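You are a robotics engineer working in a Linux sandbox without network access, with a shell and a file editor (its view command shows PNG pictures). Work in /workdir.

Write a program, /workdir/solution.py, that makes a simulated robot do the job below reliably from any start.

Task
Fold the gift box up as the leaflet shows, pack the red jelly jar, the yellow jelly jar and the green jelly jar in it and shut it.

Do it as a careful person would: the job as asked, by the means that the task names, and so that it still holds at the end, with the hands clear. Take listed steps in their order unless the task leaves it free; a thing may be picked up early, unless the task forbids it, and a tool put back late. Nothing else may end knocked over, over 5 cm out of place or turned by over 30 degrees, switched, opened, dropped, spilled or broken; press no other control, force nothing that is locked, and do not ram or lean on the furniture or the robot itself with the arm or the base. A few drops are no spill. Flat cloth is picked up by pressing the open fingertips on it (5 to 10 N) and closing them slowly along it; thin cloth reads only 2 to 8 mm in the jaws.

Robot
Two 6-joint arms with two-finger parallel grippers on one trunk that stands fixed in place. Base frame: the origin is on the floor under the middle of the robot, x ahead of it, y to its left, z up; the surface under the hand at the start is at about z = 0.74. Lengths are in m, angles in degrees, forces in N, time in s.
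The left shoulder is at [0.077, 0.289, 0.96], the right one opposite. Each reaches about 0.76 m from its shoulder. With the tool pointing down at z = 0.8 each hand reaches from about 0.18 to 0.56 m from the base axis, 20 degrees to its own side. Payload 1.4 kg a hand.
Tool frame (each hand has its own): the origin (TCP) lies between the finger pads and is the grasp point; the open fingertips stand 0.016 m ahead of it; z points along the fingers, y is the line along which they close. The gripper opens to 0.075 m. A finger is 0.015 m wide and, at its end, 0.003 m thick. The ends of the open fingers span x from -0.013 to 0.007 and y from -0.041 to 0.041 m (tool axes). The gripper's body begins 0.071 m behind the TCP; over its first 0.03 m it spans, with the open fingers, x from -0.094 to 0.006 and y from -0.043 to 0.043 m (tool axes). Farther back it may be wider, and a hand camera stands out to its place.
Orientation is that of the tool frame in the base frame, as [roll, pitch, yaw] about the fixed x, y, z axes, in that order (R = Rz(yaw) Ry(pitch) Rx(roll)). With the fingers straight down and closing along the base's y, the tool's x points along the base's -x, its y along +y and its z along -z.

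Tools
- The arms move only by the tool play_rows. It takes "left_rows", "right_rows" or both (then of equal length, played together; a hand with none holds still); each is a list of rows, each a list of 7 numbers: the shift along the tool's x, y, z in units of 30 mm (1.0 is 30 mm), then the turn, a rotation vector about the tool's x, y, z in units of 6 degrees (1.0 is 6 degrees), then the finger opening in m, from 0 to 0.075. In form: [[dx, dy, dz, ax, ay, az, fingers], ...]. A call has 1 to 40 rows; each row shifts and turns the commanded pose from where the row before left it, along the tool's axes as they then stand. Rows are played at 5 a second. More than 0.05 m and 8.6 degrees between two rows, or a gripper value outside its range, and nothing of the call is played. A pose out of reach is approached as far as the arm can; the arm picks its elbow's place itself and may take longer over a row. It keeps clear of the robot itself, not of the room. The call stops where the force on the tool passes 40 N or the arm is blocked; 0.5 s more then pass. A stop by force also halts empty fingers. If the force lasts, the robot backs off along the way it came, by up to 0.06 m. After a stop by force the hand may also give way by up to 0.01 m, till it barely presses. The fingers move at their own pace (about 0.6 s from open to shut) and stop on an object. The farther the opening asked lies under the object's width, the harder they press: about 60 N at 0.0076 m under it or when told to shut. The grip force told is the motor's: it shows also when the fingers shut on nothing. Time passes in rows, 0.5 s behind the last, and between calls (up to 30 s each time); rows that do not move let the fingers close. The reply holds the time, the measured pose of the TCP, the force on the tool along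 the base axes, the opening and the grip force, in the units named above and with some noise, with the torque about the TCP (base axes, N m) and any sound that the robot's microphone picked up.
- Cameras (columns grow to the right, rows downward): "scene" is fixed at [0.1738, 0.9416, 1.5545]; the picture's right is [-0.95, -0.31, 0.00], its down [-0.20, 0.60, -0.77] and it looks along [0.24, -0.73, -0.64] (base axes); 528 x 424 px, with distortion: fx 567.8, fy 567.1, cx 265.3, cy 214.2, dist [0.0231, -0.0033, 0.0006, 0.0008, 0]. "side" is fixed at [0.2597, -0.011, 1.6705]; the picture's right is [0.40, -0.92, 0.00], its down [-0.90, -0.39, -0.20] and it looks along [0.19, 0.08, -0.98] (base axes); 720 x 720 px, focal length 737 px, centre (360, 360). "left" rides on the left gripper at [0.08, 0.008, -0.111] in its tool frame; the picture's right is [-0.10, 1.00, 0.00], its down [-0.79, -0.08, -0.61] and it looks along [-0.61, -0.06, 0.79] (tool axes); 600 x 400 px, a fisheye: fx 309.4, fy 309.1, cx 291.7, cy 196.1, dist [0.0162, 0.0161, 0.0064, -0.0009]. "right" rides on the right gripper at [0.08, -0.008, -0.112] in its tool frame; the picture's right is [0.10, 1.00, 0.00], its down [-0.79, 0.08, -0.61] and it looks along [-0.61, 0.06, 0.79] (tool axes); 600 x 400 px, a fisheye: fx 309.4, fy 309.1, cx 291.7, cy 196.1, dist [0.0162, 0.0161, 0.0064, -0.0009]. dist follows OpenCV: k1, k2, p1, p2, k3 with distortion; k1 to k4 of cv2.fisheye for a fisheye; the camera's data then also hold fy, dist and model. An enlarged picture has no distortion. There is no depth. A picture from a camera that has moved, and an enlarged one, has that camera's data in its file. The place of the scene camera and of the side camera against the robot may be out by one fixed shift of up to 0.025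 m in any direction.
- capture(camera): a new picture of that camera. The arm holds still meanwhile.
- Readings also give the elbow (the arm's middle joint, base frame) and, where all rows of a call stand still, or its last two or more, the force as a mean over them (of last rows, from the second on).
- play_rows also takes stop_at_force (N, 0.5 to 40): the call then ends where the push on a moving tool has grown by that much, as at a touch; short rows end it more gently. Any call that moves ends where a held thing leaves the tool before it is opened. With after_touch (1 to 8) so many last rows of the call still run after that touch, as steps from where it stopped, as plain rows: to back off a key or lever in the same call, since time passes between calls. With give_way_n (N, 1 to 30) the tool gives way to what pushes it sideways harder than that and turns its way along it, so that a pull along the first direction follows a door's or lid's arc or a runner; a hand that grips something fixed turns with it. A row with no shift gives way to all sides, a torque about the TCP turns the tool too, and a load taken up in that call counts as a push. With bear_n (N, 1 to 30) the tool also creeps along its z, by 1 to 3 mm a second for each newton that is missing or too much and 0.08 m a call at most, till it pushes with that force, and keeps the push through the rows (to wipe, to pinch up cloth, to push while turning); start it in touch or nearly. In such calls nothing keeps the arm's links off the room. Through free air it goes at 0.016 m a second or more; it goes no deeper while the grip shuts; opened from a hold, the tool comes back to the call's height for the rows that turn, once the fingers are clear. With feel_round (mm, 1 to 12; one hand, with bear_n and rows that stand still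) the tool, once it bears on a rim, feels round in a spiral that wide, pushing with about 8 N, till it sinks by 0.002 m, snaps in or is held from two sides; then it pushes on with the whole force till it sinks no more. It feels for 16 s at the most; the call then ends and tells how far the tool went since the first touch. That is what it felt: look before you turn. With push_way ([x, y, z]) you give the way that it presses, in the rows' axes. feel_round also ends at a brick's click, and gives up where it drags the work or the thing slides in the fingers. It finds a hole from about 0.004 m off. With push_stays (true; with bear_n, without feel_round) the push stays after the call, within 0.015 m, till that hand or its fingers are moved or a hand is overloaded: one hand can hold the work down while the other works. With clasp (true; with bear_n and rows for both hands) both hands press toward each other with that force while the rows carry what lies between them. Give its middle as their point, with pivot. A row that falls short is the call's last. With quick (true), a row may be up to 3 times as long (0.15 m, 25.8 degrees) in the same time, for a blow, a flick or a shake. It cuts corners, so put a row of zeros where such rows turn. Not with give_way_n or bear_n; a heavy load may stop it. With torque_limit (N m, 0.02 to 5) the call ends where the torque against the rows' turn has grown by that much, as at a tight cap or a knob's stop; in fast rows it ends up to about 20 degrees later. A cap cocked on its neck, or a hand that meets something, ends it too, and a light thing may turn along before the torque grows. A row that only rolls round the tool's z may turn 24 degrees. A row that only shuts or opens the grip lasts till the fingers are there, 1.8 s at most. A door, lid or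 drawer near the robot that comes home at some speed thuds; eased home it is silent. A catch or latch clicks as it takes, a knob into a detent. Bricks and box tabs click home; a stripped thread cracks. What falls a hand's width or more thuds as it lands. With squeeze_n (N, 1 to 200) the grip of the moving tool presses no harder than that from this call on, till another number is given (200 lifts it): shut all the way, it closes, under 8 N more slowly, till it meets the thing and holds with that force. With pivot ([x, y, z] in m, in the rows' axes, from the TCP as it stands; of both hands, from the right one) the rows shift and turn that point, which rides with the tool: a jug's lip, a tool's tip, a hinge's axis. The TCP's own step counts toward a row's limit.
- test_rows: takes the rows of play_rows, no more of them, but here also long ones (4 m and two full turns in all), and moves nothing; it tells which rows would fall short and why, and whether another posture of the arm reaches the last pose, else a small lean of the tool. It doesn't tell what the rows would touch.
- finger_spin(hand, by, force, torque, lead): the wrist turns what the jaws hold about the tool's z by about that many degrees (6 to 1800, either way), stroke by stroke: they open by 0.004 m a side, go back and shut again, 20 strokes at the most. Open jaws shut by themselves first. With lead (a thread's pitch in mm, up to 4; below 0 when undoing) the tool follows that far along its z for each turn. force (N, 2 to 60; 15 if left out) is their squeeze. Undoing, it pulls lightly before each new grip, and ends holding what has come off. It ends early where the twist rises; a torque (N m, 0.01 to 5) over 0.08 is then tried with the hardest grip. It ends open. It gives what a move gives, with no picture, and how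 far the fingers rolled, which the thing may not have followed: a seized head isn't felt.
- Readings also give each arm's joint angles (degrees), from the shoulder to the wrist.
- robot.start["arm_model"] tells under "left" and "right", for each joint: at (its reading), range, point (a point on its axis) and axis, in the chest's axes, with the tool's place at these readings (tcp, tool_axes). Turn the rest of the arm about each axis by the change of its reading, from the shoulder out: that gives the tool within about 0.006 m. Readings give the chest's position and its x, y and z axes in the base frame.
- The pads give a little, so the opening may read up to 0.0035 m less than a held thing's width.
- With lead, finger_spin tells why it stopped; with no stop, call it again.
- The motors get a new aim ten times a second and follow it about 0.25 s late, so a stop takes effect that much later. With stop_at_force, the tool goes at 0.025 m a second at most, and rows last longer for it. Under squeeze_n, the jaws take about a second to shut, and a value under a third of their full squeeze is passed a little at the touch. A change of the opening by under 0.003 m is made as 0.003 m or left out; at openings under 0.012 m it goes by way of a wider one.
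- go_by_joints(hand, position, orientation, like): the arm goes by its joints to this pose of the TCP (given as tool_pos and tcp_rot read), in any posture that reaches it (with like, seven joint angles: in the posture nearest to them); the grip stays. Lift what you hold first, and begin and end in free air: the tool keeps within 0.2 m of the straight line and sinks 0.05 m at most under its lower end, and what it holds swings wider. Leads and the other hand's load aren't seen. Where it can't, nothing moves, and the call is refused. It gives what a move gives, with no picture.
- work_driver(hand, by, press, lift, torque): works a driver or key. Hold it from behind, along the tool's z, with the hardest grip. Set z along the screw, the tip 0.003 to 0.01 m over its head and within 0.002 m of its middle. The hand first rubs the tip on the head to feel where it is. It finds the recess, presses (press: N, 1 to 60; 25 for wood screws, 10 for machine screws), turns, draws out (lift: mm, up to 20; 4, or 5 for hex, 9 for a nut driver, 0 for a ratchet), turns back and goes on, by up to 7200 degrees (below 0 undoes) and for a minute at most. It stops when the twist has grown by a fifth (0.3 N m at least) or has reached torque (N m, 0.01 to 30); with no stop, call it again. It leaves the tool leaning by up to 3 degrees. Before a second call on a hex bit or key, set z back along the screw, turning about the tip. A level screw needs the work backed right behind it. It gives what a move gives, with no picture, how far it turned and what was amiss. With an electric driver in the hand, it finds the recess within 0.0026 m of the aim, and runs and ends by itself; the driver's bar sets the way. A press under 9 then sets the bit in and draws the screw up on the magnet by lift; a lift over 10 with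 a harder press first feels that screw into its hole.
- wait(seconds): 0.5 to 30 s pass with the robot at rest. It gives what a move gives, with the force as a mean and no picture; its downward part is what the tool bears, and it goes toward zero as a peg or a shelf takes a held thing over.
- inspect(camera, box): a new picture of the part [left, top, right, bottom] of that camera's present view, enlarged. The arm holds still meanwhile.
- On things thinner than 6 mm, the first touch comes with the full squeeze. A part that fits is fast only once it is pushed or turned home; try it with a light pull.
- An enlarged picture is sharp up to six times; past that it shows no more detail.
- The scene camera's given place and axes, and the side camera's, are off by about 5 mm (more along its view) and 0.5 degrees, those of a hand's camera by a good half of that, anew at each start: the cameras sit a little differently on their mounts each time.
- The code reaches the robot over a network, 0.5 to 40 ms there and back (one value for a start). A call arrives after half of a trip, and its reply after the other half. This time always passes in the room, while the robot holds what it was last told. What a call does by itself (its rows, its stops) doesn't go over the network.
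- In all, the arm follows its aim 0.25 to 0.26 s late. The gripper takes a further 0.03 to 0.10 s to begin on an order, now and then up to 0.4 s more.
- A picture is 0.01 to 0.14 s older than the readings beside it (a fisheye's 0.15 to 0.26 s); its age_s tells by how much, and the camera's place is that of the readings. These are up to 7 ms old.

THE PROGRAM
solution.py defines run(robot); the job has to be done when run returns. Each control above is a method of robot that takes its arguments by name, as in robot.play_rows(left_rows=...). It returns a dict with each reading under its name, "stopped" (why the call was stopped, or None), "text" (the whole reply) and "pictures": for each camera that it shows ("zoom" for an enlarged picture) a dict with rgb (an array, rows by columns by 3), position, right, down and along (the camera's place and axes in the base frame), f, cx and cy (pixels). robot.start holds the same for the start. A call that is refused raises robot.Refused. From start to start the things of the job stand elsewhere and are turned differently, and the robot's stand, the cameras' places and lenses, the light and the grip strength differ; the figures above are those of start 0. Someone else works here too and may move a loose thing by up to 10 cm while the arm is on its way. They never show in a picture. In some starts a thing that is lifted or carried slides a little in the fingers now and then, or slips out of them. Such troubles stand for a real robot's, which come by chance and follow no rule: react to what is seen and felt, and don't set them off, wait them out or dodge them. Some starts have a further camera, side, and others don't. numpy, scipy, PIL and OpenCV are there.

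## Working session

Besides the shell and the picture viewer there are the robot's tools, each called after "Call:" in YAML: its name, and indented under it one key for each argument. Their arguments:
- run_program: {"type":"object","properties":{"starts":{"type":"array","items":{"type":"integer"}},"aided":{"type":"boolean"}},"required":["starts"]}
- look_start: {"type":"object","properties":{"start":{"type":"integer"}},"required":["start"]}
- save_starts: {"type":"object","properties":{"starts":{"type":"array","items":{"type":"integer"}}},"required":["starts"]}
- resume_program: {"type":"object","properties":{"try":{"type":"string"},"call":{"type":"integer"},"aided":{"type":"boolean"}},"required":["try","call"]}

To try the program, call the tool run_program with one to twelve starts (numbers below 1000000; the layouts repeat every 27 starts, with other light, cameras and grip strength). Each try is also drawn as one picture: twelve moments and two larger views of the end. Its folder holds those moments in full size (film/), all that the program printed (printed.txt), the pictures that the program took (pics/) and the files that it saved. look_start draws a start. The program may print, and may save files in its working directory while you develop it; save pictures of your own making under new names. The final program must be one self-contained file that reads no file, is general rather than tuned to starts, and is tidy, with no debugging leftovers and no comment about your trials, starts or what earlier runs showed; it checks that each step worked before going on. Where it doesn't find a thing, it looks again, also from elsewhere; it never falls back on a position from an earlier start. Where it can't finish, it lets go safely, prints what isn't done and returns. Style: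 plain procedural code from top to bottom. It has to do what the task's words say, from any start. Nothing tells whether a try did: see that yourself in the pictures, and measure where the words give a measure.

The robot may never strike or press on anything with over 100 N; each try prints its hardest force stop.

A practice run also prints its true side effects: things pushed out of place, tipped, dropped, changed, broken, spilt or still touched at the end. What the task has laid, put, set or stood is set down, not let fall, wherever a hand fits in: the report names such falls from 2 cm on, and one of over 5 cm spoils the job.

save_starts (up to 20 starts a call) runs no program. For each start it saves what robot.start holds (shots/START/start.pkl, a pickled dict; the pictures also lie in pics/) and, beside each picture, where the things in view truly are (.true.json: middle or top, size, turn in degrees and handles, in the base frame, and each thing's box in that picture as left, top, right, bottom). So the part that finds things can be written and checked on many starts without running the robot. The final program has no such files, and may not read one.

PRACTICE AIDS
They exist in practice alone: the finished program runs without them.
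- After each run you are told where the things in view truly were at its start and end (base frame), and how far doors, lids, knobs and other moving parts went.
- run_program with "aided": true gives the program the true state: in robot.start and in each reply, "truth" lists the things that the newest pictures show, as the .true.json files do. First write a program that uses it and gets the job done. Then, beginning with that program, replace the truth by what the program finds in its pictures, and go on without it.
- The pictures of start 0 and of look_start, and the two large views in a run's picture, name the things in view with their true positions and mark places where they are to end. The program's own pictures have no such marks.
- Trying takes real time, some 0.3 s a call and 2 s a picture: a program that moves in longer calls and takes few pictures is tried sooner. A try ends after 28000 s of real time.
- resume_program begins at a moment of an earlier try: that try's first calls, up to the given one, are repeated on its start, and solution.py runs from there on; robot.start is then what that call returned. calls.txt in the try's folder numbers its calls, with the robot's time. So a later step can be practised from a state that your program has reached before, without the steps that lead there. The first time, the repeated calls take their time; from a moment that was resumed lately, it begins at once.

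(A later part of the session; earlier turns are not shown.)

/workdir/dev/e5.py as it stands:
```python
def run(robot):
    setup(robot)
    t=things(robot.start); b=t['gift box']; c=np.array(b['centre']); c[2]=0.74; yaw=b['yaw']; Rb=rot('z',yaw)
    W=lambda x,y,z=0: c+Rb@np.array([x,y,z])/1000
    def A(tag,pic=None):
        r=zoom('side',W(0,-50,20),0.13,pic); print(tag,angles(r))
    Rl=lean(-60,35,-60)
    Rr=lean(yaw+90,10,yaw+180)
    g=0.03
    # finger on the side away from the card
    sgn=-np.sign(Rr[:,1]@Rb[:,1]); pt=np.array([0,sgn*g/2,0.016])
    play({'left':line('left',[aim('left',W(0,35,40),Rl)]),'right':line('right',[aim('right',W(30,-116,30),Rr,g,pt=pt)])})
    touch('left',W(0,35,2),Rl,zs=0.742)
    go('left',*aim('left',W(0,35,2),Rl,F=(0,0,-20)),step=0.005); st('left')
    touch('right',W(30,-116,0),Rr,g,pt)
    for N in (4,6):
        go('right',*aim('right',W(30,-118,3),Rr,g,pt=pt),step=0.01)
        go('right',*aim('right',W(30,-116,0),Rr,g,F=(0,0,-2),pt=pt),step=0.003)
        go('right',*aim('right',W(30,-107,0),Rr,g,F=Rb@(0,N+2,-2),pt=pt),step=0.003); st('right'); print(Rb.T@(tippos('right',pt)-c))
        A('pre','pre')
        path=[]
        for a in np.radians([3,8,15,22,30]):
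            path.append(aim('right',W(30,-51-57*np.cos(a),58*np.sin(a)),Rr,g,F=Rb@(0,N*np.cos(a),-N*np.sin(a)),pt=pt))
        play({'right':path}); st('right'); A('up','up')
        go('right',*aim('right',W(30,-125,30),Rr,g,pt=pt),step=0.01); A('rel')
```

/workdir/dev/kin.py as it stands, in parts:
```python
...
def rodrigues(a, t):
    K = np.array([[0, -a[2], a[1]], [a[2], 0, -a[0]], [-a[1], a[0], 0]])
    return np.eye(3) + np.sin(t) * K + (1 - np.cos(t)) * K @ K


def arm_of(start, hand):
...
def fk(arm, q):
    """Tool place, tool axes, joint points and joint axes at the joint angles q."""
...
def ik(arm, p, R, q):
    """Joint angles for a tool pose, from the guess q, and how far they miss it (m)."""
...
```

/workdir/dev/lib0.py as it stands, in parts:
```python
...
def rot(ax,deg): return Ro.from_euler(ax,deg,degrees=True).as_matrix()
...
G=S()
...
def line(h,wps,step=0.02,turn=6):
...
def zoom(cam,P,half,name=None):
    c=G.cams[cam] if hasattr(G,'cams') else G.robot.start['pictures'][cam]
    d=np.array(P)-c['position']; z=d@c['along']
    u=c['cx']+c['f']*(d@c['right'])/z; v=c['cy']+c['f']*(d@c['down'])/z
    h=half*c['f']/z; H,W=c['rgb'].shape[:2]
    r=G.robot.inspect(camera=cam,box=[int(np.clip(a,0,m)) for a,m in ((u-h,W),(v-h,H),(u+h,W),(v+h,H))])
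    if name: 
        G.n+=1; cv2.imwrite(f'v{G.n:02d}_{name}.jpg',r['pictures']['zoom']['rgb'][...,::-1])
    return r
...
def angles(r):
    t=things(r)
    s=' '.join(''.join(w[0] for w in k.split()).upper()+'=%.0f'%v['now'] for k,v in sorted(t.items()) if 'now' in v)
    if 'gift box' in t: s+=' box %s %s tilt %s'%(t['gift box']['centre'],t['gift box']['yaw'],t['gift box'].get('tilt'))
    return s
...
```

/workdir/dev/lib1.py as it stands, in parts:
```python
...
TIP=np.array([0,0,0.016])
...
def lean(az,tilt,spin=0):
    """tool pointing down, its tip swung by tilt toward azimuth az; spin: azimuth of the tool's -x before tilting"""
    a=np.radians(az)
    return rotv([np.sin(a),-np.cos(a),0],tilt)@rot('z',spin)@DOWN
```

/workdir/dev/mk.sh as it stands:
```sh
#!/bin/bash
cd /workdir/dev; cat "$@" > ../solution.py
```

Call:
run_program:
  starts: [19]
  aided: true

```text
start 19: the program ran to its end; ended at 37 s after 42 calls; force stops 0; side effects: none; picture: runs/013_start19/film.png
truly, at the start (base frame, m): gift box middle [0.478, 0.036, 0.741], turned -84.0 degrees; red jelly jar middle [0.467, -0.251, 0.761], turned 82.0 degrees; gift box inside top [0.482, 0.036, 0.742], turned -84.0 degrees; yellow jelly jar middle [0.615, -0.329, 0.761], turned 88.0 degrees; green jelly jar middle [0.62, -0.232, 0.761], turned -156.0 degrees; gift box front wall middle [0.399, 0.027, 0.741], turned to 0.0 degrees (shut 90.0, open 0.0); gift box left front ear middle [0.389, 0.138, 0.741], turned to -0.0 degrees (shut 90.0, open 0.0); gift box right inner wall middle [0.497, -0.145, 0.741], turned to -0.0 degrees (shut 90.0, open 0.0); gift box right front ear middle [0.411, -0.083, 0.741], turned to -0.0 degrees (shut 90.0, open 0.0); gift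 box right wall top middle [0.493, -0.115, 0.741], turned to -0.0 degrees (shut 90.0, open 0.0); gift box right outer wall middle [0.49, -0.084, 0.741], turned to -0.0 degrees (shut 90.0, open 0.0); gift box left outer wall middle [0.466, 0.155, 0.741], turned to -0.0 degrees (shut 90.0, open 0.0); gift box left wall top middle [0.462, 0.186, 0.741], turned to -0.0 degrees (shut 90.0, open 0.0); gift box left inner wall middle [0.459, 0.216, 0.741], turned to -0.0 degrees (shut 90.0, open 0.0); gift box right back ear middle [0.567, -0.066, 0.741], turned to 0.0 degrees (shut 90.0, open 0.0); gift box back wall middle [0.558, 0.044, 0.741], turned to -0.0 degrees (shut 90.0, open 0.0)
truly, at the end (base frame, m): gift box middle [0.478, 0.036, 0.741], turned -84.0 degrees; red jelly jar middle [0.467, -0.251, 0.761], turned 82.0 degrees; gift box inside top [0.482, 0.036, 0.742], turned -84.0 degrees; yellow jelly jar middle [0.615, -0.329, 0.761], turned 88.0 degrees; green jelly jar middle [0.62, -0.232, 0.761], turned -156.0 degrees; gift box back wall middle [0.558, 0.044, 0.741], turned to -0.0 degrees (shut 90.0, open 0.0); gift box front wall middle [0.399, 0.027, 0.741], turned to 0.0 degrees (shut 90.0, open 0.0); gift box left outer wall middle [0.466, 0.155, 0.741], turned to -0.0 degrees (shut 90.0, open 0.0); gift box right front ear middle [0.411, -0.083, 0.741], turned to -0.0 degrees (shut 90.0, open 0.0); gift box left back ear middle [0.544, 0.154, 0.741], turned to 0.0 degrees (shut 90.0, open 0.0); gift box right outer wall middle [0.49, -0.084, 0.741], turned to -0.0 degrees (shut 90.0, open 0.0); gift box left front ear middle [0.389, 0.138, 0.741], turned to -0.0 degrees (shut 90.0, open 0.0); gift box right back ear middle [0.567, -0.066, 0.741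], turned to 0.0 degrees (shut 90.0, open 0.0); gift box left wall top middle [0.462, 0.186, 0.741], turned to -0.0 degrees (shut 90.0, open 0.0); gift box lid middle [0.636, 0.052, 0.741], turned to -0.0 degrees (shut 90.0, open 0.0); gift box right wall top middle [0.493, -0.115, 0.741], turned to -0.0 degrees (shut 90.0, open 0.0)
truly, parts that move: gift box front wall turns from 90 (shut) to 0 (open) degrees: 0 at the start, 0 to 0 on the way, 0 at the end; gift box left front ear turns from 90 (shut) to 0 (open) degrees: -0 at the start, -0 to -0 on the way, -0 at the end; gift box right inner wall turns from 90 (shut) to 0 (open) degrees: -0 at the start, -0 to -0 on the way, -0 at the end; gift box right front ear turns from 90 (shut) to 0 (open) degrees: -0 at the start, -0 to -0 on the way, -0 at the end; gift box right wall top turns from 90 (shut) to 0 (open) degrees: -0 at the start, -0 to -0 on the way, -0 at the end; gift box right outer wall turns from 90 (shut) to 0 (open) degrees: -0 at the start, -0 to -0 on the way, -0 at the end; gift box left outer wall turns from 90 (shut) to 0 (open) degrees: -0 at the start, -0 to -0 on the way, -0 at the end; gift box left wall top turns from 90 (shut) to 0 (open) degrees: -0 at the start, -0 to -0 on the way, -0 at the end
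   ! ['right hand out of reach, approached as far as the arm can: row 14 (row 14: the arm would meet the other arm; short by 0.014 m and 4.0 degrees)']
   ! ['left hand out of reach, approached as far as the arm can: row 1 (row 1: the arm would meet the other arm; short by 0.003 m and 0.0 degrees)']
   ! ['left hand out of reach, approached as far as the arm can: row 1 (row 1: the arm would meet the other arm; short by 0.003 m and 0.0 degrees)']
   ! ['left hand out of reach, approached as far as the arm can: row 1 (row 1: the arm would meet the other arm; short by 0.004 m and 0.0 degrees)']
touch left off [0.     0.     0.0147] [-1.0, 0.0, 0.9]
   ! ['left hand out of reach, approached as far as the arm can: row 1 (row 1: the arm would meet the other arm; short by 0.005 m and 1.0 degrees)']
 l p [491.4  50.2 770.1] err [ 15.1 -20.9  26.9] rot [-4.5 -5.4  3.2] F [0.6, 0.0, 0.5] open 0.0
touch right off [0.    0.    0.018] [0.9, 0.5, 0.3]
   ! ['right hand out of reach, approached as far as the arm can: row 4 (row 4: the arm would meet the other arm; short by 0.003 m and 0.0 degrees)']
 r p [376.3 -61.1 811.6] err [-29.1 -65.   31.2] rot [  1.3   6.  -21.1] F [-0.5, -0.3, 0.6] open 0.0304
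[ 0.081  -0.1227  0.0355]
pre BW=-0 FW=0 LBE=0 LFE=-0 LOW=-0 LWT=-0 L=-0 RBE=0 RFE=-0 ROW=-0 RWT=-0 box [0.478, 0.036, 0.741] -84.0 tilt 0
 r p [377.  -64.5 837.3] err [-26.6 -65.9  30.6] rot [  1.3   5.3 -21.2] F [0.1, 1.2, -0.9] open 0.0304
up BW=-0 FW=0 LBE=0 LFE=-0 LOW=-0 LWT=-0 L=-0 RBE=0 RFE=-0 ROW=-0 RWT=-0 box [0.478, 0.036, 0.741] -84.0 tilt 0
rel BW=-0 FW=0 LBE=0 LFE=-0 LOW=-0 LWT=-0 L=-0 RBE=0 RFE=-0 ROW=-0 RWT=-0 box [0.478, 0.036, 0.741] -84.0 tilt 0
 r p [382.  -62.1 813.1] err [-29.9 -68.4  30.4] rot [  1.5   6.2 -21.3] F [-1.1, -0.5, 0.1] open 0.0304
[ 0.0826 -0.1166  0.0367]
pre BW=-0 FW=0 LBE=0 LFE=-0 LOW=-0 LWT=-0 L=-0 RBE=0 RFE=-0 ROW=-0 RWT=-0 box [0.478, 0.036, 0.741] -84.0 tilt 0
   ! ['right hand out of reach, approached as far as the arm can: row 4 (row 4: the arm would meet the other arm; short by 0.004 m and 0.0 degrees)']
 r p [378.4 -63.5 825.6] err [-30.4 -67.   18. ] rot [  0.9   5.1 -21.3] F [-0.7, -1.0, -1.0] open 0.0304
up BW=-0 FW=0 LBE=0 LFE=-0 LOW=-0 LWT=-0 L=-0 RBE=0 RFE=-0 ROW=-0 RWT=-0 box [0.478, 0.036, 0.741] -84.0 tilt 0
rel BW=-0 FW=0 LBE=0 LFE=-0 LOW=-0 LWT=-0 L=-0 RBE=0 RFE=-0 ROW=-0 RWT=-0 box [0.478, 0.036, 0.741] -84.0 tilt 0
```

```bash
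cd /workdir; cat > dev/cam.py <<'E'

# ---------------------------------------------------------------- cameras
def project(cam, P):
    """Pixels of the points P (..., 3), and their depth."""
    d = np.asarray(P) - cam["position"]
    x, y, z = d @ cam["right"], d @ cam["down"], d @ cam["along"]
    model = cam.get("model")
    if model == "fisheye":
        r = np.hypot(x, y) + 1e-12
        t = np.arctan2(r, z)
        k = cam["dist"]
        s = t * (1 + t**2 * (k[0] + t**2 * (k[1] + t**2 * (k[2] + t**2 * k[3])))) / r
        x, y = x * s, y * s
    else:
        x, y = x / np.maximum(z, 1e-3), y / np.maximum(z, 1e-3)
        if model == "radial":
            k = cam["dist"]
            r2 = np.minimum(x * x + y * y, 1.5)
            s = 1 + r2 * (k[0] + r2 * (k[1] + r2 * k[4]))
            x, y = (x * s + 2 * k[2] * x * y + k[3] * (r2 + 2 * x * x),
                    y * s + 2 * k[3] * x * y + k[2] * (r2 + 2 * y * y))
    return np.stack([cam["cx"] + cam["f"] * x, cam["cy"] + cam.get("fy", cam["f"]) * y], -1), z
E
cat > /tmp/top.py <<'E'
exec(open('/workdir/dev/lib0.py').read()); exec(open('/workdir/dev/cam.py').read())
ims=[]
for s in range(27):
    d=pickle.load(open(f'/workdir/shots/{s}/start.pkl','rb'))
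    X,Y=np.meshgrid(np.arange(0.85,0.1,-0.003),np.arange(0.55,-0.45,-0.003),indexing='ij')
    P=np.stack([X,Y,X*0+0.741],-1); c=d['pictures']['side']
    uv,z=project(c,P)
    im=cv2.remap(c['rgb'][...,::-1],uv[...,0].astype('f'),uv[...,1].astype('f'),cv2.INTER_LINEAR)
    im=(255*(im/255)**0.7).astype(np.uint8)
    for x in np.arange(0.2,0.81,0.1): cv2.line(im,(0,int((0.85-x)/0.003)),(400,int((0.85-x)/0.003)),(0,0,255) if abs(x-0.4)<.01 else (200,200,0),1)
    for y in np.arange(-0.4,0.51,0.2): cv2.line(im,(int((0.55-y)/0.003),0),(int((0.55-y)/0.003),400),(0,0,255) if abs(y)<.01 else (200,200,0),1)
    cv2.putText(im,str(s),(5,25),0,0.8,(0,255,255),2); ims.append(im)
ims+= [ims[0]*0]*3
cv2.imwrite('/tmp/a.jpg',np.vstack([np.hstack(ims[i*5:i*5+5]) for i in range(6)]))
E
python3 /tmp/top.py
```

```text
(no output)
```

View /tmp/a.jpg

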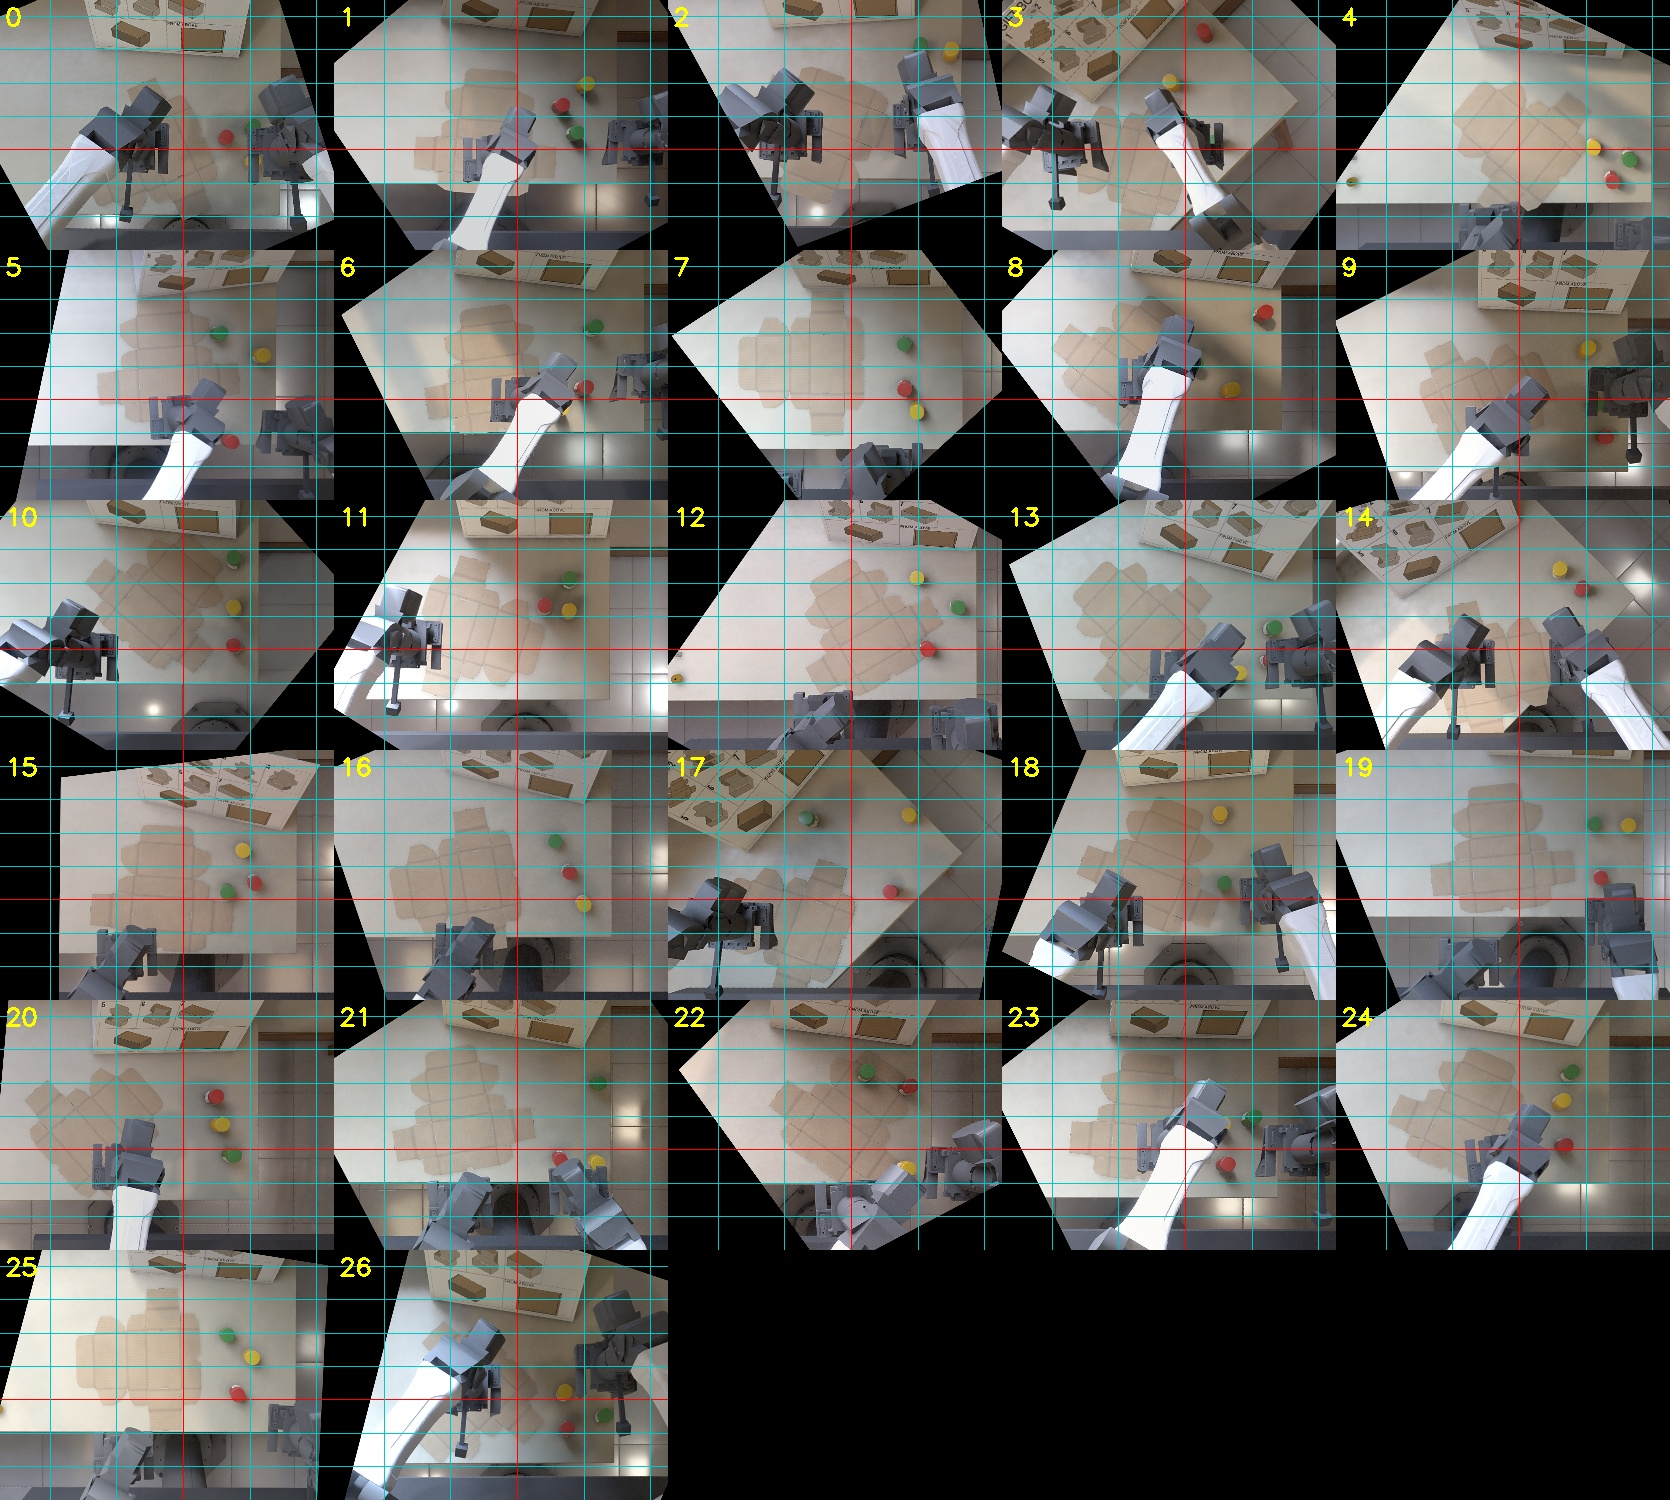

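```bash
cd /workdir; sed -i 's/Rl=lean(-60,35,-60)/Rl=lean(-90,40,0)/; s/W(0,35,/W(-20,35,/g; s/Rr=lean(yaw+90,10,yaw+180)/Rr=lean(yaw+90,10,yaw+180)/' dev/e5.py; dev/mk.sh lib0.py kin.py lib1.py e5.py
```

```text
(no output)
```

Call:
run_program:
  starts: [19]
  aided: true

```text
start 19: the program ran to its end; ended at 32 s after 31 calls; force stops 0; side effects: gift is still touched; picture: runs/014_start19/film.png
truly, at the start (base frame, m): gift box middle [0.478, 0.036, 0.741], turned -84.0 degrees; red jelly jar middle [0.467, -0.251, 0.761], turned 82.0 degrees; gift box inside top [0.482, 0.036, 0.742], turned -84.0 degrees; yellow jelly jar middle [0.615, -0.329, 0.761], turned 88.0 degrees; green jelly jar middle [0.62, -0.232, 0.761], turned -156.0 degrees; gift box front wall middle [0.399, 0.027, 0.741], turned to 0.0 degrees (shut 90.0, open 0.0); gift box left front ear middle [0.389, 0.138, 0.741], turned to -0.0 degrees (shut 90.0, open 0.0); gift box right inner wall middle [0.497, -0.145, 0.741], turned to -0.0 degrees (shut 90.0, open 0.0); gift box right front ear middle [0.411, -0.083, 0.741], turned to -0.0 degrees (shut 90.0, open 0.0); gift box right wall top middle [0.493, -0.115, 0.741], turned to -0.0 degrees (shut 90.0, open 0.0); gift box right outer wall middle [0.49, -0.084, 0.741], turned to -0.0 degrees (shut 90.0, open 0.0); gift box left outer wall middle [0.466, 0.155, 0.741], turned to -0.0 degrees (shut 90.0, open 0.0); gift box left wall top middle [0.462, 0.186, 0.741], turned to -0.0 degrees (shut 90.0, open 0.0); gift box left inner wall middle [0.459, 0.216, 0.741], turned to -0.0 degrees (shut 90.0, open 0.0); gift box right back ear middle [0.567, -0.066, 0.741], turned to 0.0 degrees (shut 90.0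, open 0.0); gift box back wall middle [0.558, 0.044, 0.741], turned to -0.0 degrees (shut 90.0, open 0.0)
truly, at the end (base frame, m): gift box middle [0.479, 0.034, 0.741], turned -84.0 degrees; red jelly jar middle [0.467, -0.251, 0.761], turned 82.0 degrees; gift box inside top [0.483, 0.035, 0.742], turned -84.0 degrees; yellow jelly jar middle [0.615, -0.329, 0.761], turned 88.0 degrees; green jelly jar middle [0.62, -0.232, 0.761], turned -156.0 degrees; gift box back wall middle [0.558, 0.043, 0.741], turned to 0.0 degrees (shut 90.0, open 0.0); gift box front wall middle [0.399, 0.026, 0.742], turned to 1.2 degrees (shut 90.0, open 0.0); gift box left back ear middle [0.545, 0.153, 0.741], turned to 0.0 degrees (shut 90.0, open 0.0); gift box left outer wall middle [0.466, 0.154, 0.741], turned to 0.0 degrees (shut 90.0, open 0.0); gift box right front ear middle [0.413, -0.084, 0.742], turned to 0.0 degrees (shut 90.0, open 0.0); gift box left wall top middle [0.462, 0.185, 0.741], turned to -0.0 degrees (shut 90.0, open 0.0); gift box lid middle [0.637, 0.051, 0.741], turned to -0.0 degrees (shut 90.0, open 0.0); gift box left front ear middle [0.389, 0.136, 0.742], turned to 0.0 degrees (shut 90.0, open 0.0); gift box right back ear middle [0.568, -0.067, 0.741], turned to 0.0 degrees (shut 90.0, open 0.0); gift box left lid wing middle [0.626, 0.155, 0.741], turned to 0.0 degrees (shut 90.0, open 0.0); gift box right outer wall middle [0.491, -0.085, 0.741], turned to 0.0 degrees (shut 90.0, open 0.0)
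truly, parts that move: gift box front wall turns from 90 (shut) to 0 (open) degrees: 0 at the start, 0 to 1.2 on the way, 1.2 at the end; gift box left front ear turns from 90 (shut) to 0 (open) degrees: -0 at the start, -0 to -0 on the way, 0 at the end; gift box right inner wall turns from 90 (shut) to 0 (open) degrees: -0 at the start, -0 to -0 on the way, -0 at the end; gift box right front ear turns from 90 (shut) to 0 (open) degrees: -0 at the start, -0 to -0 on the way, 0 at the end; gift box right wall top turns from 90 (shut) to 0 (open) degrees: -0 at the start, -0 to -0 on the way, -0 at the end; gift box right outer wall turns from 90 (shut) to 0 (open) degrees: -0 at the start, -0 to -0 on the way, 0 at the end; gift box left outer wall turns from 90 (shut) to 0 (open) degrees: -0 at the start, -0 to -0 on the way, 0 at the end; gift box left wall top turns from 90 (shut) to 0 (open) degrees: -0 at the start, -0 to -0 on the way, -0 at the end
touch left off [0.     0.     0.0018] [-1.5, 1.7, 5.1]
 l p [508.8  70.1 751.9] err [ -0.3 -23.5  28.3] rot [-9.2  1.9  0.4] F [-1.5, 0.0, 15.9] open 0.0
touch right off [0.     0.     0.0011] [-1.6, 0.5, 7.3]
 r p [403.    4.7 764. ] err [-2.5  0.7  0.4] rot [ 0.2  0.3 -0.2] F [-1.7, -0.2, 0.4] open 0.0304
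[ 0.0229 -0.0884  0.0037]
pre BW=0 FW=-0 LBE=0 LFE=0 LLW=0 LOW=0 LWT=-0 L=-0 RBE=0 RFE=0 ROW=0 box [0.478, 0.034, 0.741] -84.0 tilt 0
 r p [402.8   1.  787.8] err [-0.8 -0.4 -2.1] rot [-0.  -0.1 -0.1] F [-1.0, 0.2, -0.8] open 0.0304
up BW=0 FW=-0 LBE=0 LFE=0 LLW=0 LOW=0 LWT=-0 L=-0 RBE=0 RFE=0 ROW=0 box [0.478, 0.034, 0.741] -84.0 tilt 0
rel BW=0 FW=-0 LBE=0 LFE=0 LLW=0 LOW=0 LWT=-0 L=-0 RBE=0 RFE=0 ROW=0 box [0.478, 0.034, 0.741] -84.0 tilt 0
 r p [390.6  -0.7 760.8] err [-21.4  -7.1  -5.1] rot [-1.4  5.1 -0.5] F [-4.6, 1.0, 0.0] open 0.0306
[ 0.0272 -0.1024  0.0011]
pre BW=0 FW=0 LBE=0 LFE=0 LLW=0 LOW=0 LWT=-0 L=-0 RBE=0 RFE=0 ROW=0 box [0.478, 0.034, 0.741] -84.0 tilt 0
 r p [408.    3.7 789. ] err [-0.8  0.1 -1.8] rot [-0.1  0.1  0.1] F [1.3, 1.8, -0.4] open 0.0304
up BW=0 FW=1 LBE=0 LFE=0 LLW=0 LOW=0 LWT=-0 L=-0 RBE=0 RFE=0 ROW=0 box [0.479, 0.034, 0.741] -84.0 tilt 0
rel BW=0 FW=1 LBE=0 LFE=0 LLW=0 LOW=0 LWT=-0 L=-0 RBE=0 RFE=0 ROW=0 box [0.479, 0.034, 0.741] -84.0 tilt 0
```

```bash
cd /workdir; cat > /tmp/rect.py <<'E'
exec(open('/workdir/dev/lib0.py').read()); exec(open('/workdir/dev/cam.py').read())
import json
def load(f):
    c={k:(np.array(v) if isinstance(v,list) else v) for k,v in json.load(open(f+'.json')).items()}; c['rgb']=cv2.imread(f+'.png'); return c
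s=4
X,Y=np.meshgrid(np.arange(-225*s,225*s)/s,np.arange(270*s,-120*s,-1)/s)
out=np.zeros(X.shape+(3,),np.uint8)
import sys
dx,dy,da=map(float,sys.argv[1:4])
P=np.stack([X,Y,X*0],-1)/1000@rot('z',da).T+[0.503+dx/1000,0.073+dy/1000,0.7415]
for i in range(1,6):
    c=load('/workdir/runs/006_start7/pics/%03d_zoom'%i)
    uv,z=project(c,P); uv-=0.5
    im=cv2.remap(c['rgb'],uv[...,0].astype('f'),uv[...,1].astype('f'),cv2.INTER_CUBIC)
    m=(uv.min(-1)>2)&(uv.max(-1)<717); 
    if i>1: im=np.clip(im*(out[m].mean()/im[m].mean()),0,255)
    out[m]=im[m]
out=(255*np.clip(out/190,0,1)).astype(np.uint8)
cv2.imwrite('/tmp/rect.png',out)
o2=out.copy()
for k in range(-220,221,10): cv2.line(o2,((k+225)*s,0),((k+225)*s,2000),(0,0,255) if k==0 else (255,0,0) if k%50==0 else (255,255,255),1)
for k in range(-120,271,10): cv2.line(o2,(0,(270-k)*s),(2000,(270-k)*s),(0,0,255) if k==0 else (255,0,0) if k%50==0 else (255,255,255),1)
cv2.imwrite('/tmp/a.png',cv2.addWeighted(out,0.7,o2,0.3,0))
E
python3 /tmp/rect.py 0 0 0
```

```text
(no output)
```

View /tmp/a.png

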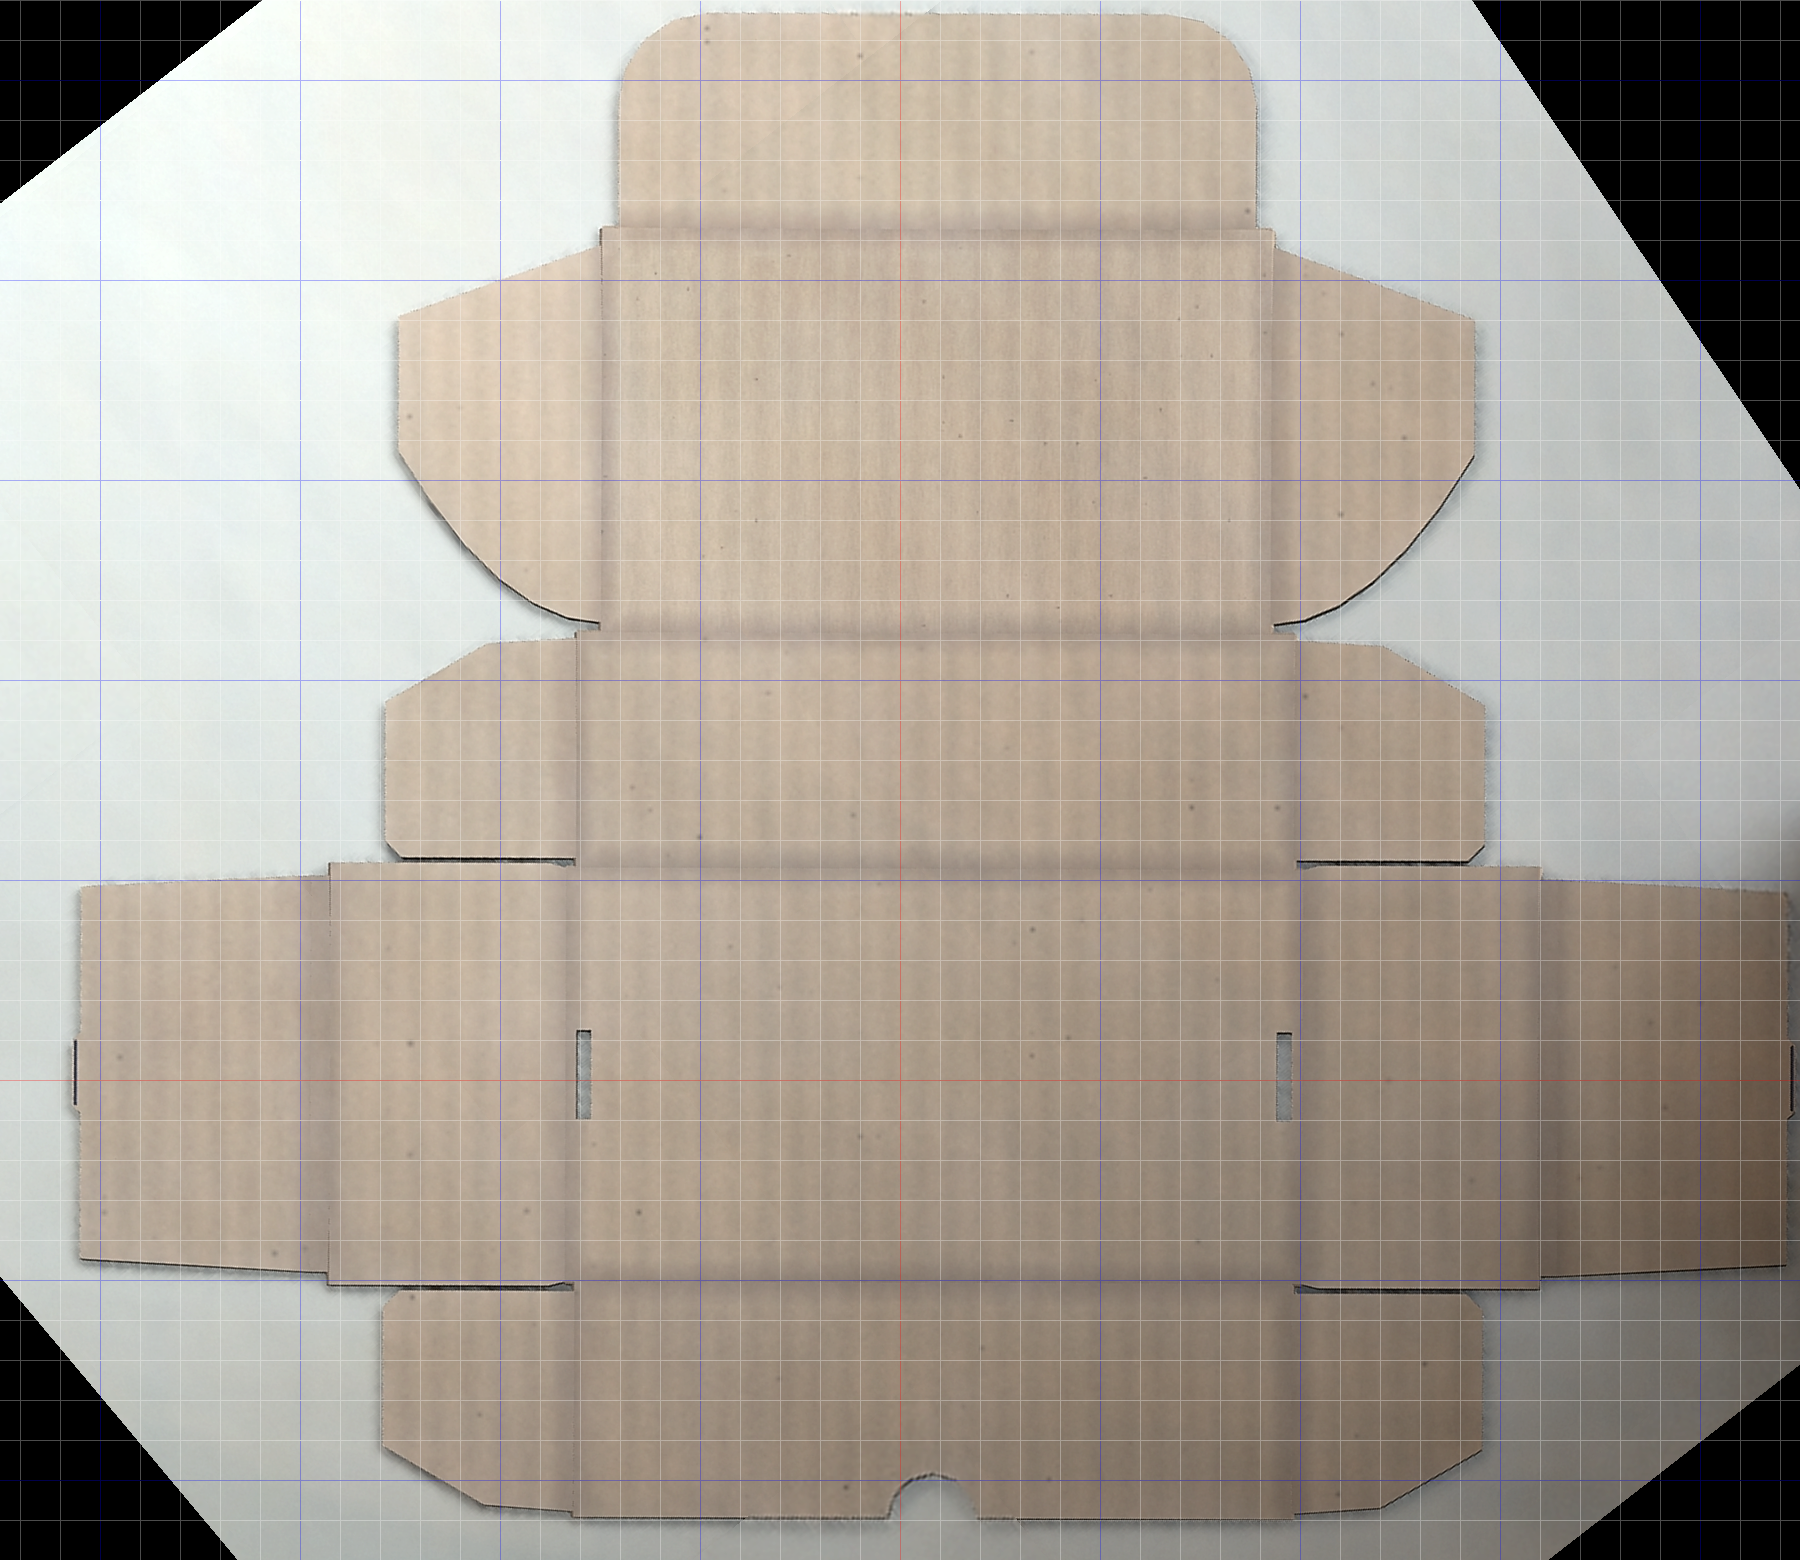

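```bash
cd /workdir; cat > dev/geo.py <<'E'

# ---------------------------------------------------------------- the blank (mm; x along the walls, y toward the lid)
EAR = [(88.5, 53), (131.4, 53), (135.4, 56.6), (135.4, 91), (110.5, 105.5), (88.5, 107)]
WING = [(82.6, 110.8), (91, 111.8), (99.3, 115.2), (107.6, 120.8), (115.7, 128.4), (124, 139.7),
        (132.4, 152), (132.4, 185.3), (82.6, 203)]
TUCK = [(79.3, 208.7), (79.3, 239), (77.3, 248.5), (73, 254), (66.7, 258.3), (58, 260.2)]
# name: (parent, a point of the crease, its axis, outline)
PANELS = {
    "base": (None, None, None, [(-90.8, -51), (90.8, -51), (90.8, 51), (-90.8, 51)]),
    "front": ("base", (0, -51), (-1, 0), [(-88.8, -108.3), (88.8, -108.3), (88.8, -51), (-88.8, -51)]),
    "back": ("base", (0, 51), (1, 0), [(-88.8, 51), (88.8, 51), (88.8, 109.1), (-88.8, 109.1)]),
    "lid": ("back", (0, 109.1), (1, 0), [(-83, 109.1), (83, 109.1), (83, 208.7), (-83, 208.7)]),
    "tuck": ("lid", (0, 208.7), (1, 0), TUCK + [(-x, y) for x, y in TUCK[::-1]]),
}
for s, n in ((1, "R"), (-1, "L")):
    for name, parent, x0, outline in (
            ("fear", "front", 88.5, [(x, -y) for x, y in EAR]), ("bear", "back", 88.5, EAR),
            ("wing", "lid", 82.6, WING),
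            ("outer", "base", 90.8, [(90.8, -51.8), (148.8, -51.8), (148.8, 51.8), (90.8, 51.8)]),
            ("top", "outer" + n, 148.8, [(148.8, -48.6), (153.7, -48.4), (153.7, 48.4), (148.8, 48.6)]),
            ("inner", "top" + n, 153.7, [(153.7, -48.4), (210.3, -45.5), (210.3, 45.5), (153.7, 48.4)])):
        PANELS[name + n] = (parent, (s * x0, 0), (0, -s), [(s * x, y) for x, y in outline])
MID = 0.8


def frames(angles):
    """For each panel (R, t): where a point (x, y, height over the mid-plane) of the flat blank goes."""
    out = {}
    for name, (parent, point, axis, _) in PANELS.items():
        if parent is None:
            out[name] = np.eye(3), np.array([0, 0, MID])
            continue
        R, t = out[parent]
        Q = rodrigues(np.array([*axis, 0.0]), np.radians(angles.get(name, 0)))
        p = np.array([*point, 0.0])
        out[name] = R @ Q, t + R @ (p - Q @ p)
    return out


def fill(outline, step=5.0):
    o = np.array(outline, float)
    rim = [a + (b - a) * t for a, b in zip(o, np.roll(o, -1, 0))
           for t in np.arange(0, 1, 1 / np.ceil(np.linalg.norm(b - a) / (0.6 * step)))]
    inside = [(x, y) for x in np.arange(o[:, 0].min(), o[:, 0].max(), step)
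              for y in np.arange(o[:, 1].min(), o[:, 1].max(), step)
              if cv2.pointPolygonTest(o.astype("f"), (float(x), float(y)), True) > step / 2]
    P = np.array(rim + inside)
    return np.c_[P, np.zeros(len(P))]


FILL = {name: fill(p[3]) for name, p in PANELS.items()}


def hand_parts(hand, g):
    """Convex parts of a gripper as corner lists (mm, tool frame)."""
    def ring(z, x0, x1, y0, y1):
        return [(x, y, z) for x in (x0, x1) for y in (y0, y1)]
    parts = {}
    for s in (1, -1):
        def finger(z, x0, y0, y1):
            return ring(z, x0, 6.5, s * (g * 500 + y0), s * (g * 500 + y1))
        parts["tip%+d" % s] = finger(16, -6, 0, 2.7) + finger(-12, -33, 0.5, 7)
        parts["mid%+d" % s] = finger(-12, -33, 0.5, 7) + finger(-42, -62, 2, 20)
        parts["root%+d" % s] = finger(-42, -62, 2, 20) + finger(-54, -95, 3, 27) + finger(-68, -95, 3, 28)
    w = max(46, g * 500 + 30)
    parts["plate"] = ring(-66, -97, 7, -w, w) + ring(-90, -97, 7, -46, 46)
    parts["motor"] = [(-45 + 30 * np.cos(a), 30 * np.sin(a), z) for a in np.arange(8) * np.pi / 4 for z in (-90, -205)]
    parts["block"] = ring(-90, -95, -70, -17, 17) + ring(-111, -95, -70, -17, 17)
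    y = 8 if hand == "left" else -8
    parts["stick"] = ring(-107, -16, 80, y - 6, y + 6) + ring(-122, -16, 80, y - 6, y + 6)
    parts["camera"] = ring(-106, 72, 105, y - 13, y + 13) + ring(-140, 72, 105, y - 13, y + 13)
    return {k: np.array(v, float) for k, v in parts.items()}
E
cat > dev/plan.py <<'E'

from scipy.spatial import ConvexHull
import functools
@functools.lru_cache(None)
def hulls(hand,g):
    return {k:(v,np.unique(np.round(ConvexHull(v).equations,5),axis=0)) for k,v in hand_parts(hand,g).items()}
def link_balls(arm,q):
    p,R,pts,ax=fk(arm,q); B=[]
    def cap(a,b,r):
        n=int(np.linalg.norm(b-a)/0.02)+2
        B.extend([np.r_[a+(b-a)*t,r] for t in np.linspace(0,1,n)])
    cap(pts[1],pts[2],0.04); cap(pts[2],pts[3],0.04)
    cap(pts[3]-0.02*ax[3],pts[3]+0.02*ax[3],0.04)
    c=pts[4]-ax[4]*0.0; cap(pts[3],c,0.036)
    cap(c,c-ax[4]*0.04,0.035)
    return np.array(B)
@functools.lru_cache(None)
def hand_cloud(hand,g):
    out=[]
    for k,(v,_) in hulls(hand,g).items():
        for s in ConvexHull(v).simplices:
            a,b,c=v[s]; n=int(max(np.linalg.norm(a-b),np.linalg.norm(a-c),np.linalg.norm(c-b))/12)+1
            out+= [a+(b-a)*i/n+(c-a)*j/n for i in range(n+1) for j in range(n+1-i)]
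    out=np.array(out); _,i=np.unique(np.round(out/6),axis=0,return_index=True)
    return np.vstack([out[i]]+[v for v,_ in hulls(hand,g).values()])
def sd(hand,g,p,R,P):
    """least signed distance (mm) of world points P to each part"""
    L=(P-p)@R*1000
    return {k:(L@e[:,:3].T+e[:,3]).max(1).min() for k,(v,e) in hulls(hand,g).items()}
def check(hands,box,ang,jars=(),show=True,tag='',near=8):
    """hands: hand -> (tcp,R,g); box=(c,Rb)"""
    c,Rb=box; Fm=frames(ang); msg=[]; balls={}; clouds={}
    for h,(p,R,g) in hands.items():
        g=round(g,3); arm=G.arm[h]
        q,miss=ik(arm,p,R,G.q.get(h,arm['at']) if hasattr(G,'q') else arm['at'])
        m=np.degrees(np.minimum(q-arm['range'][:,0],arm['range'][:,1]-q))
        msg.append('%s q%s%s'%(h[0],np.round(np.degrees(q)).astype(int).tolist(),' MISS %.0f'%(miss*1000) if miss>1e-3 else ' lim%.0f'%m.min() if m.min()<12 else ''))
        balls[h]=link_balls(arm,q); clouds[h]=p+hand_cloud(h,g)/1000@R.T
        low={k:(p+v/1000@R.T)[:,2].min()*1000-740 for k,(v,_) in hulls(h,g).items()}
        msg+=['%s/table %.0f'%(k,d) for k,d in low.items() if d<near and not k.startswith('tip')]
        for n,(Q,t) in Fm.items():
            P=c+(FILL[n]@Q.T+t)@Rb.T/1000
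            d=sd(h,g,p,R,P); k=min(d,key=d.get)
            if d[k]<near: msg.append('%s/%s %.0f'%(k,n,d[k]))
            b=(np.linalg.norm(P[:,None]-balls[h][:,:3],axis=2)-balls[h][:,3]).min()*1000
            if b<near: msg.append('arm/%s %.0f'%(n,b))
    if len(hands)==2:
        ds=[]
        for a,b in (('left','right'),('right','left')):
            p,R,g=hands[a]
            ds.append(min(sd(a,round(g,3),p,R,clouds[b]).values()))
            ds.append((np.linalg.norm(clouds[a][:,None]-balls[b][:,:3],axis=2)-balls[b][:,3]).min()*1000)
        ds.append((np.linalg.norm(balls['left'][:,None,:3]-balls['right'][:,:3],axis=2)-balls['right'][:,3]-balls['left'][:,None,3]).min()*1000)
        msg.append('ARMS %.0f'%min(ds))
    if show: print(tag,' | '.join(msg))
    return balls
def draw(hands,box,ang,views=((0,90),(0,0),(-90,0),(-30,30)),size=450,span=0.5,tag='',jars=()):
    c,Rb=box; Fm=frames(ang); faces=[]
    for n,(Q,t) in Fm.items():
        o=np.c_[np.array(PANELS[n][3],float),np.zeros(len(PANELS[n][3]))]
        m=o.mean(0)
        for a,b in zip(o,np.roll(o,-1,0)):
            faces.append((c+(np.array([a,b,m])@Q.T+t)@Rb.T/1000,(110,160,210),1))
    balls=[]
    for h,(p,R,g) in hands.items():
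        for k,(v,e) in hulls(h,round(g,3)).items():
            for s in ConvexHull(v).simplices: faces.append((p+v[s]/1000@R.T,(200,120,90) if h=='left' else (90,180,90),0))
        q,_=ik(G.arm[h],p,R,G.arm[h]['at']); balls+=list(link_balls(G.arm[h],q))
    ims=[]
    for az,el in views:
        a,e=np.radians([az,el]); f=np.array([np.cos(a)*np.cos(e),np.sin(a)*np.cos(e),-np.sin(e)]); r=np.array([np.sin(a),-np.cos(a),0]); d=np.cross(f,r)
        im=np.full((size,size,3),255,np.uint8); o=c+[0,0,0.08]
        px=lambda P:np.round(np.stack([(P-o)@r,(P-o)@d],-1)*size/span+size/2).astype(np.int32)
        if el==0: cv2.line(im,(0,int(px(c)[1])),(size,int(px(c)[1])),(0,0,0))
        items=[(P.mean(0)@f,P,col,k) for P,col,k in faces]+[(b[:3]@f,b,(190,190,190),2) for b in balls]
        for z,P,col,k in sorted(items,key=lambda t:-t[0]):
            if k==2: cv2.circle(im,tuple(map(int,px(P[:3]))),int(P[3]*size/span),col,1); continue
            n=np.cross(P[1]-P[0],P[2]-P[0]); n/=np.linalg.norm(n)+1e-12
            cv2.fillConvexPoly(im,px(P),tuple(float(x)*(0.55+0.45*abs(n@(f+0.5*d+0.3*r))/1.16) for x in col))
            if k: cv2.line(im,*[tuple(map(int,u)) for u in px(P[:2])],(0,0,120))
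        cv2.putText(im,tag,(3,14),0,0.5,(0,0,255)); ims.append(im)
    return np.hstack(ims)
def offline(s=19):
    st=pickle.load(open(f'/workdir/shots/{s}/start.pkl','rb')); G.arm={h:arm_of(st,h) for h in('left','right')}; G.r=st; G.off={h:np.zeros(3) for h in G.arm}
def at(P,R,g=0.0,pt=None): return (np.array(P)-R@(TIP if pt is None else pt),R,g)
E
cat > dev/all.py <<'E'
for f in ['lib0','kin','cam','geo','lib1','plan']: exec(open('/workdir/dev/%s.py'%f).read())
E
cat > /tmp/t.py <<'E'
exec(open('/workdir/dev/all.py').read()); offline(1)
c=np.array([0.478,0.036,0.74]); Rb=rot('z',-84); W=lambda x,y,z=0: c+Rb@np.array([x,y,z])/1000
ims=[]
for Rl,x in ((lean(-60,35,-60),0),(lean(-90,40,0),-20)):
    H={'left':at(W(x,35,2),Rl),'right':at(W(30,-110,0),lean(6,10,96),0.03)}
    check(H,(c,Rb),{})
c=np.array([0.377,0.115,0.74]); Rb=rot('z',-95)
for a,P in ((0,(30,-103,-8)),(45,(30,-80,30)),(90,(30,-53,45)),(120,(30,-30,40))):
    H={'left':at(W(-55,-20,2),lean(-90,35,-40)),'right':at(W(*P),lean(10,30,70))}
    check(H,(c,Rb),{'front':a}); ims.append(draw(H,(c,Rb),{'front':a}))
cv2.imwrite('/tmp/a.png',np.vstack(ims[::3]))
E
python3 /tmp/t.py
```

```text
 l q[26, 50, 89, 10, 71, -29] | tip+1/base -1 | r q[51, 48, 90, 35, 97, -46] | tip-1/front 2 | ARMS -3
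 l q[14, 68, 60, 41, 51, 18] | tip+1/base 0 | tip+1/back 4 | r q[51, 48, 90, 35, 97, -46] | tip-1/front 2 | ARMS 29
 l q[8, 35, 119, 20, 55, -30] | tip-1/base 0 | r q[72, 50, 92, 23, 116, -1] | tip+1/front -2 | ARMS 34
 l q[8, 35, 119, 20, 55, -30] | tip-1/base 0 | r q[69, 46, 89, 28, 115, -4] | tip+1/front -2 | ARMS 41
 l q[8, 35, 119, 20, 55, -30] | tip-1/base 0 | mid-1/front 8 | r q[66, 46, 86, 30, 115, -8] | tip-1/front -1 | ARMS 35
 l q[8, 35, 119, 20, 55, -30] | tip-1/base 0 | mid-1/front -7 | root+1/fearL -2 | r q[63, 48, 84, 29, 114, -11] | tip-1/front 0 | ARMS 20
```

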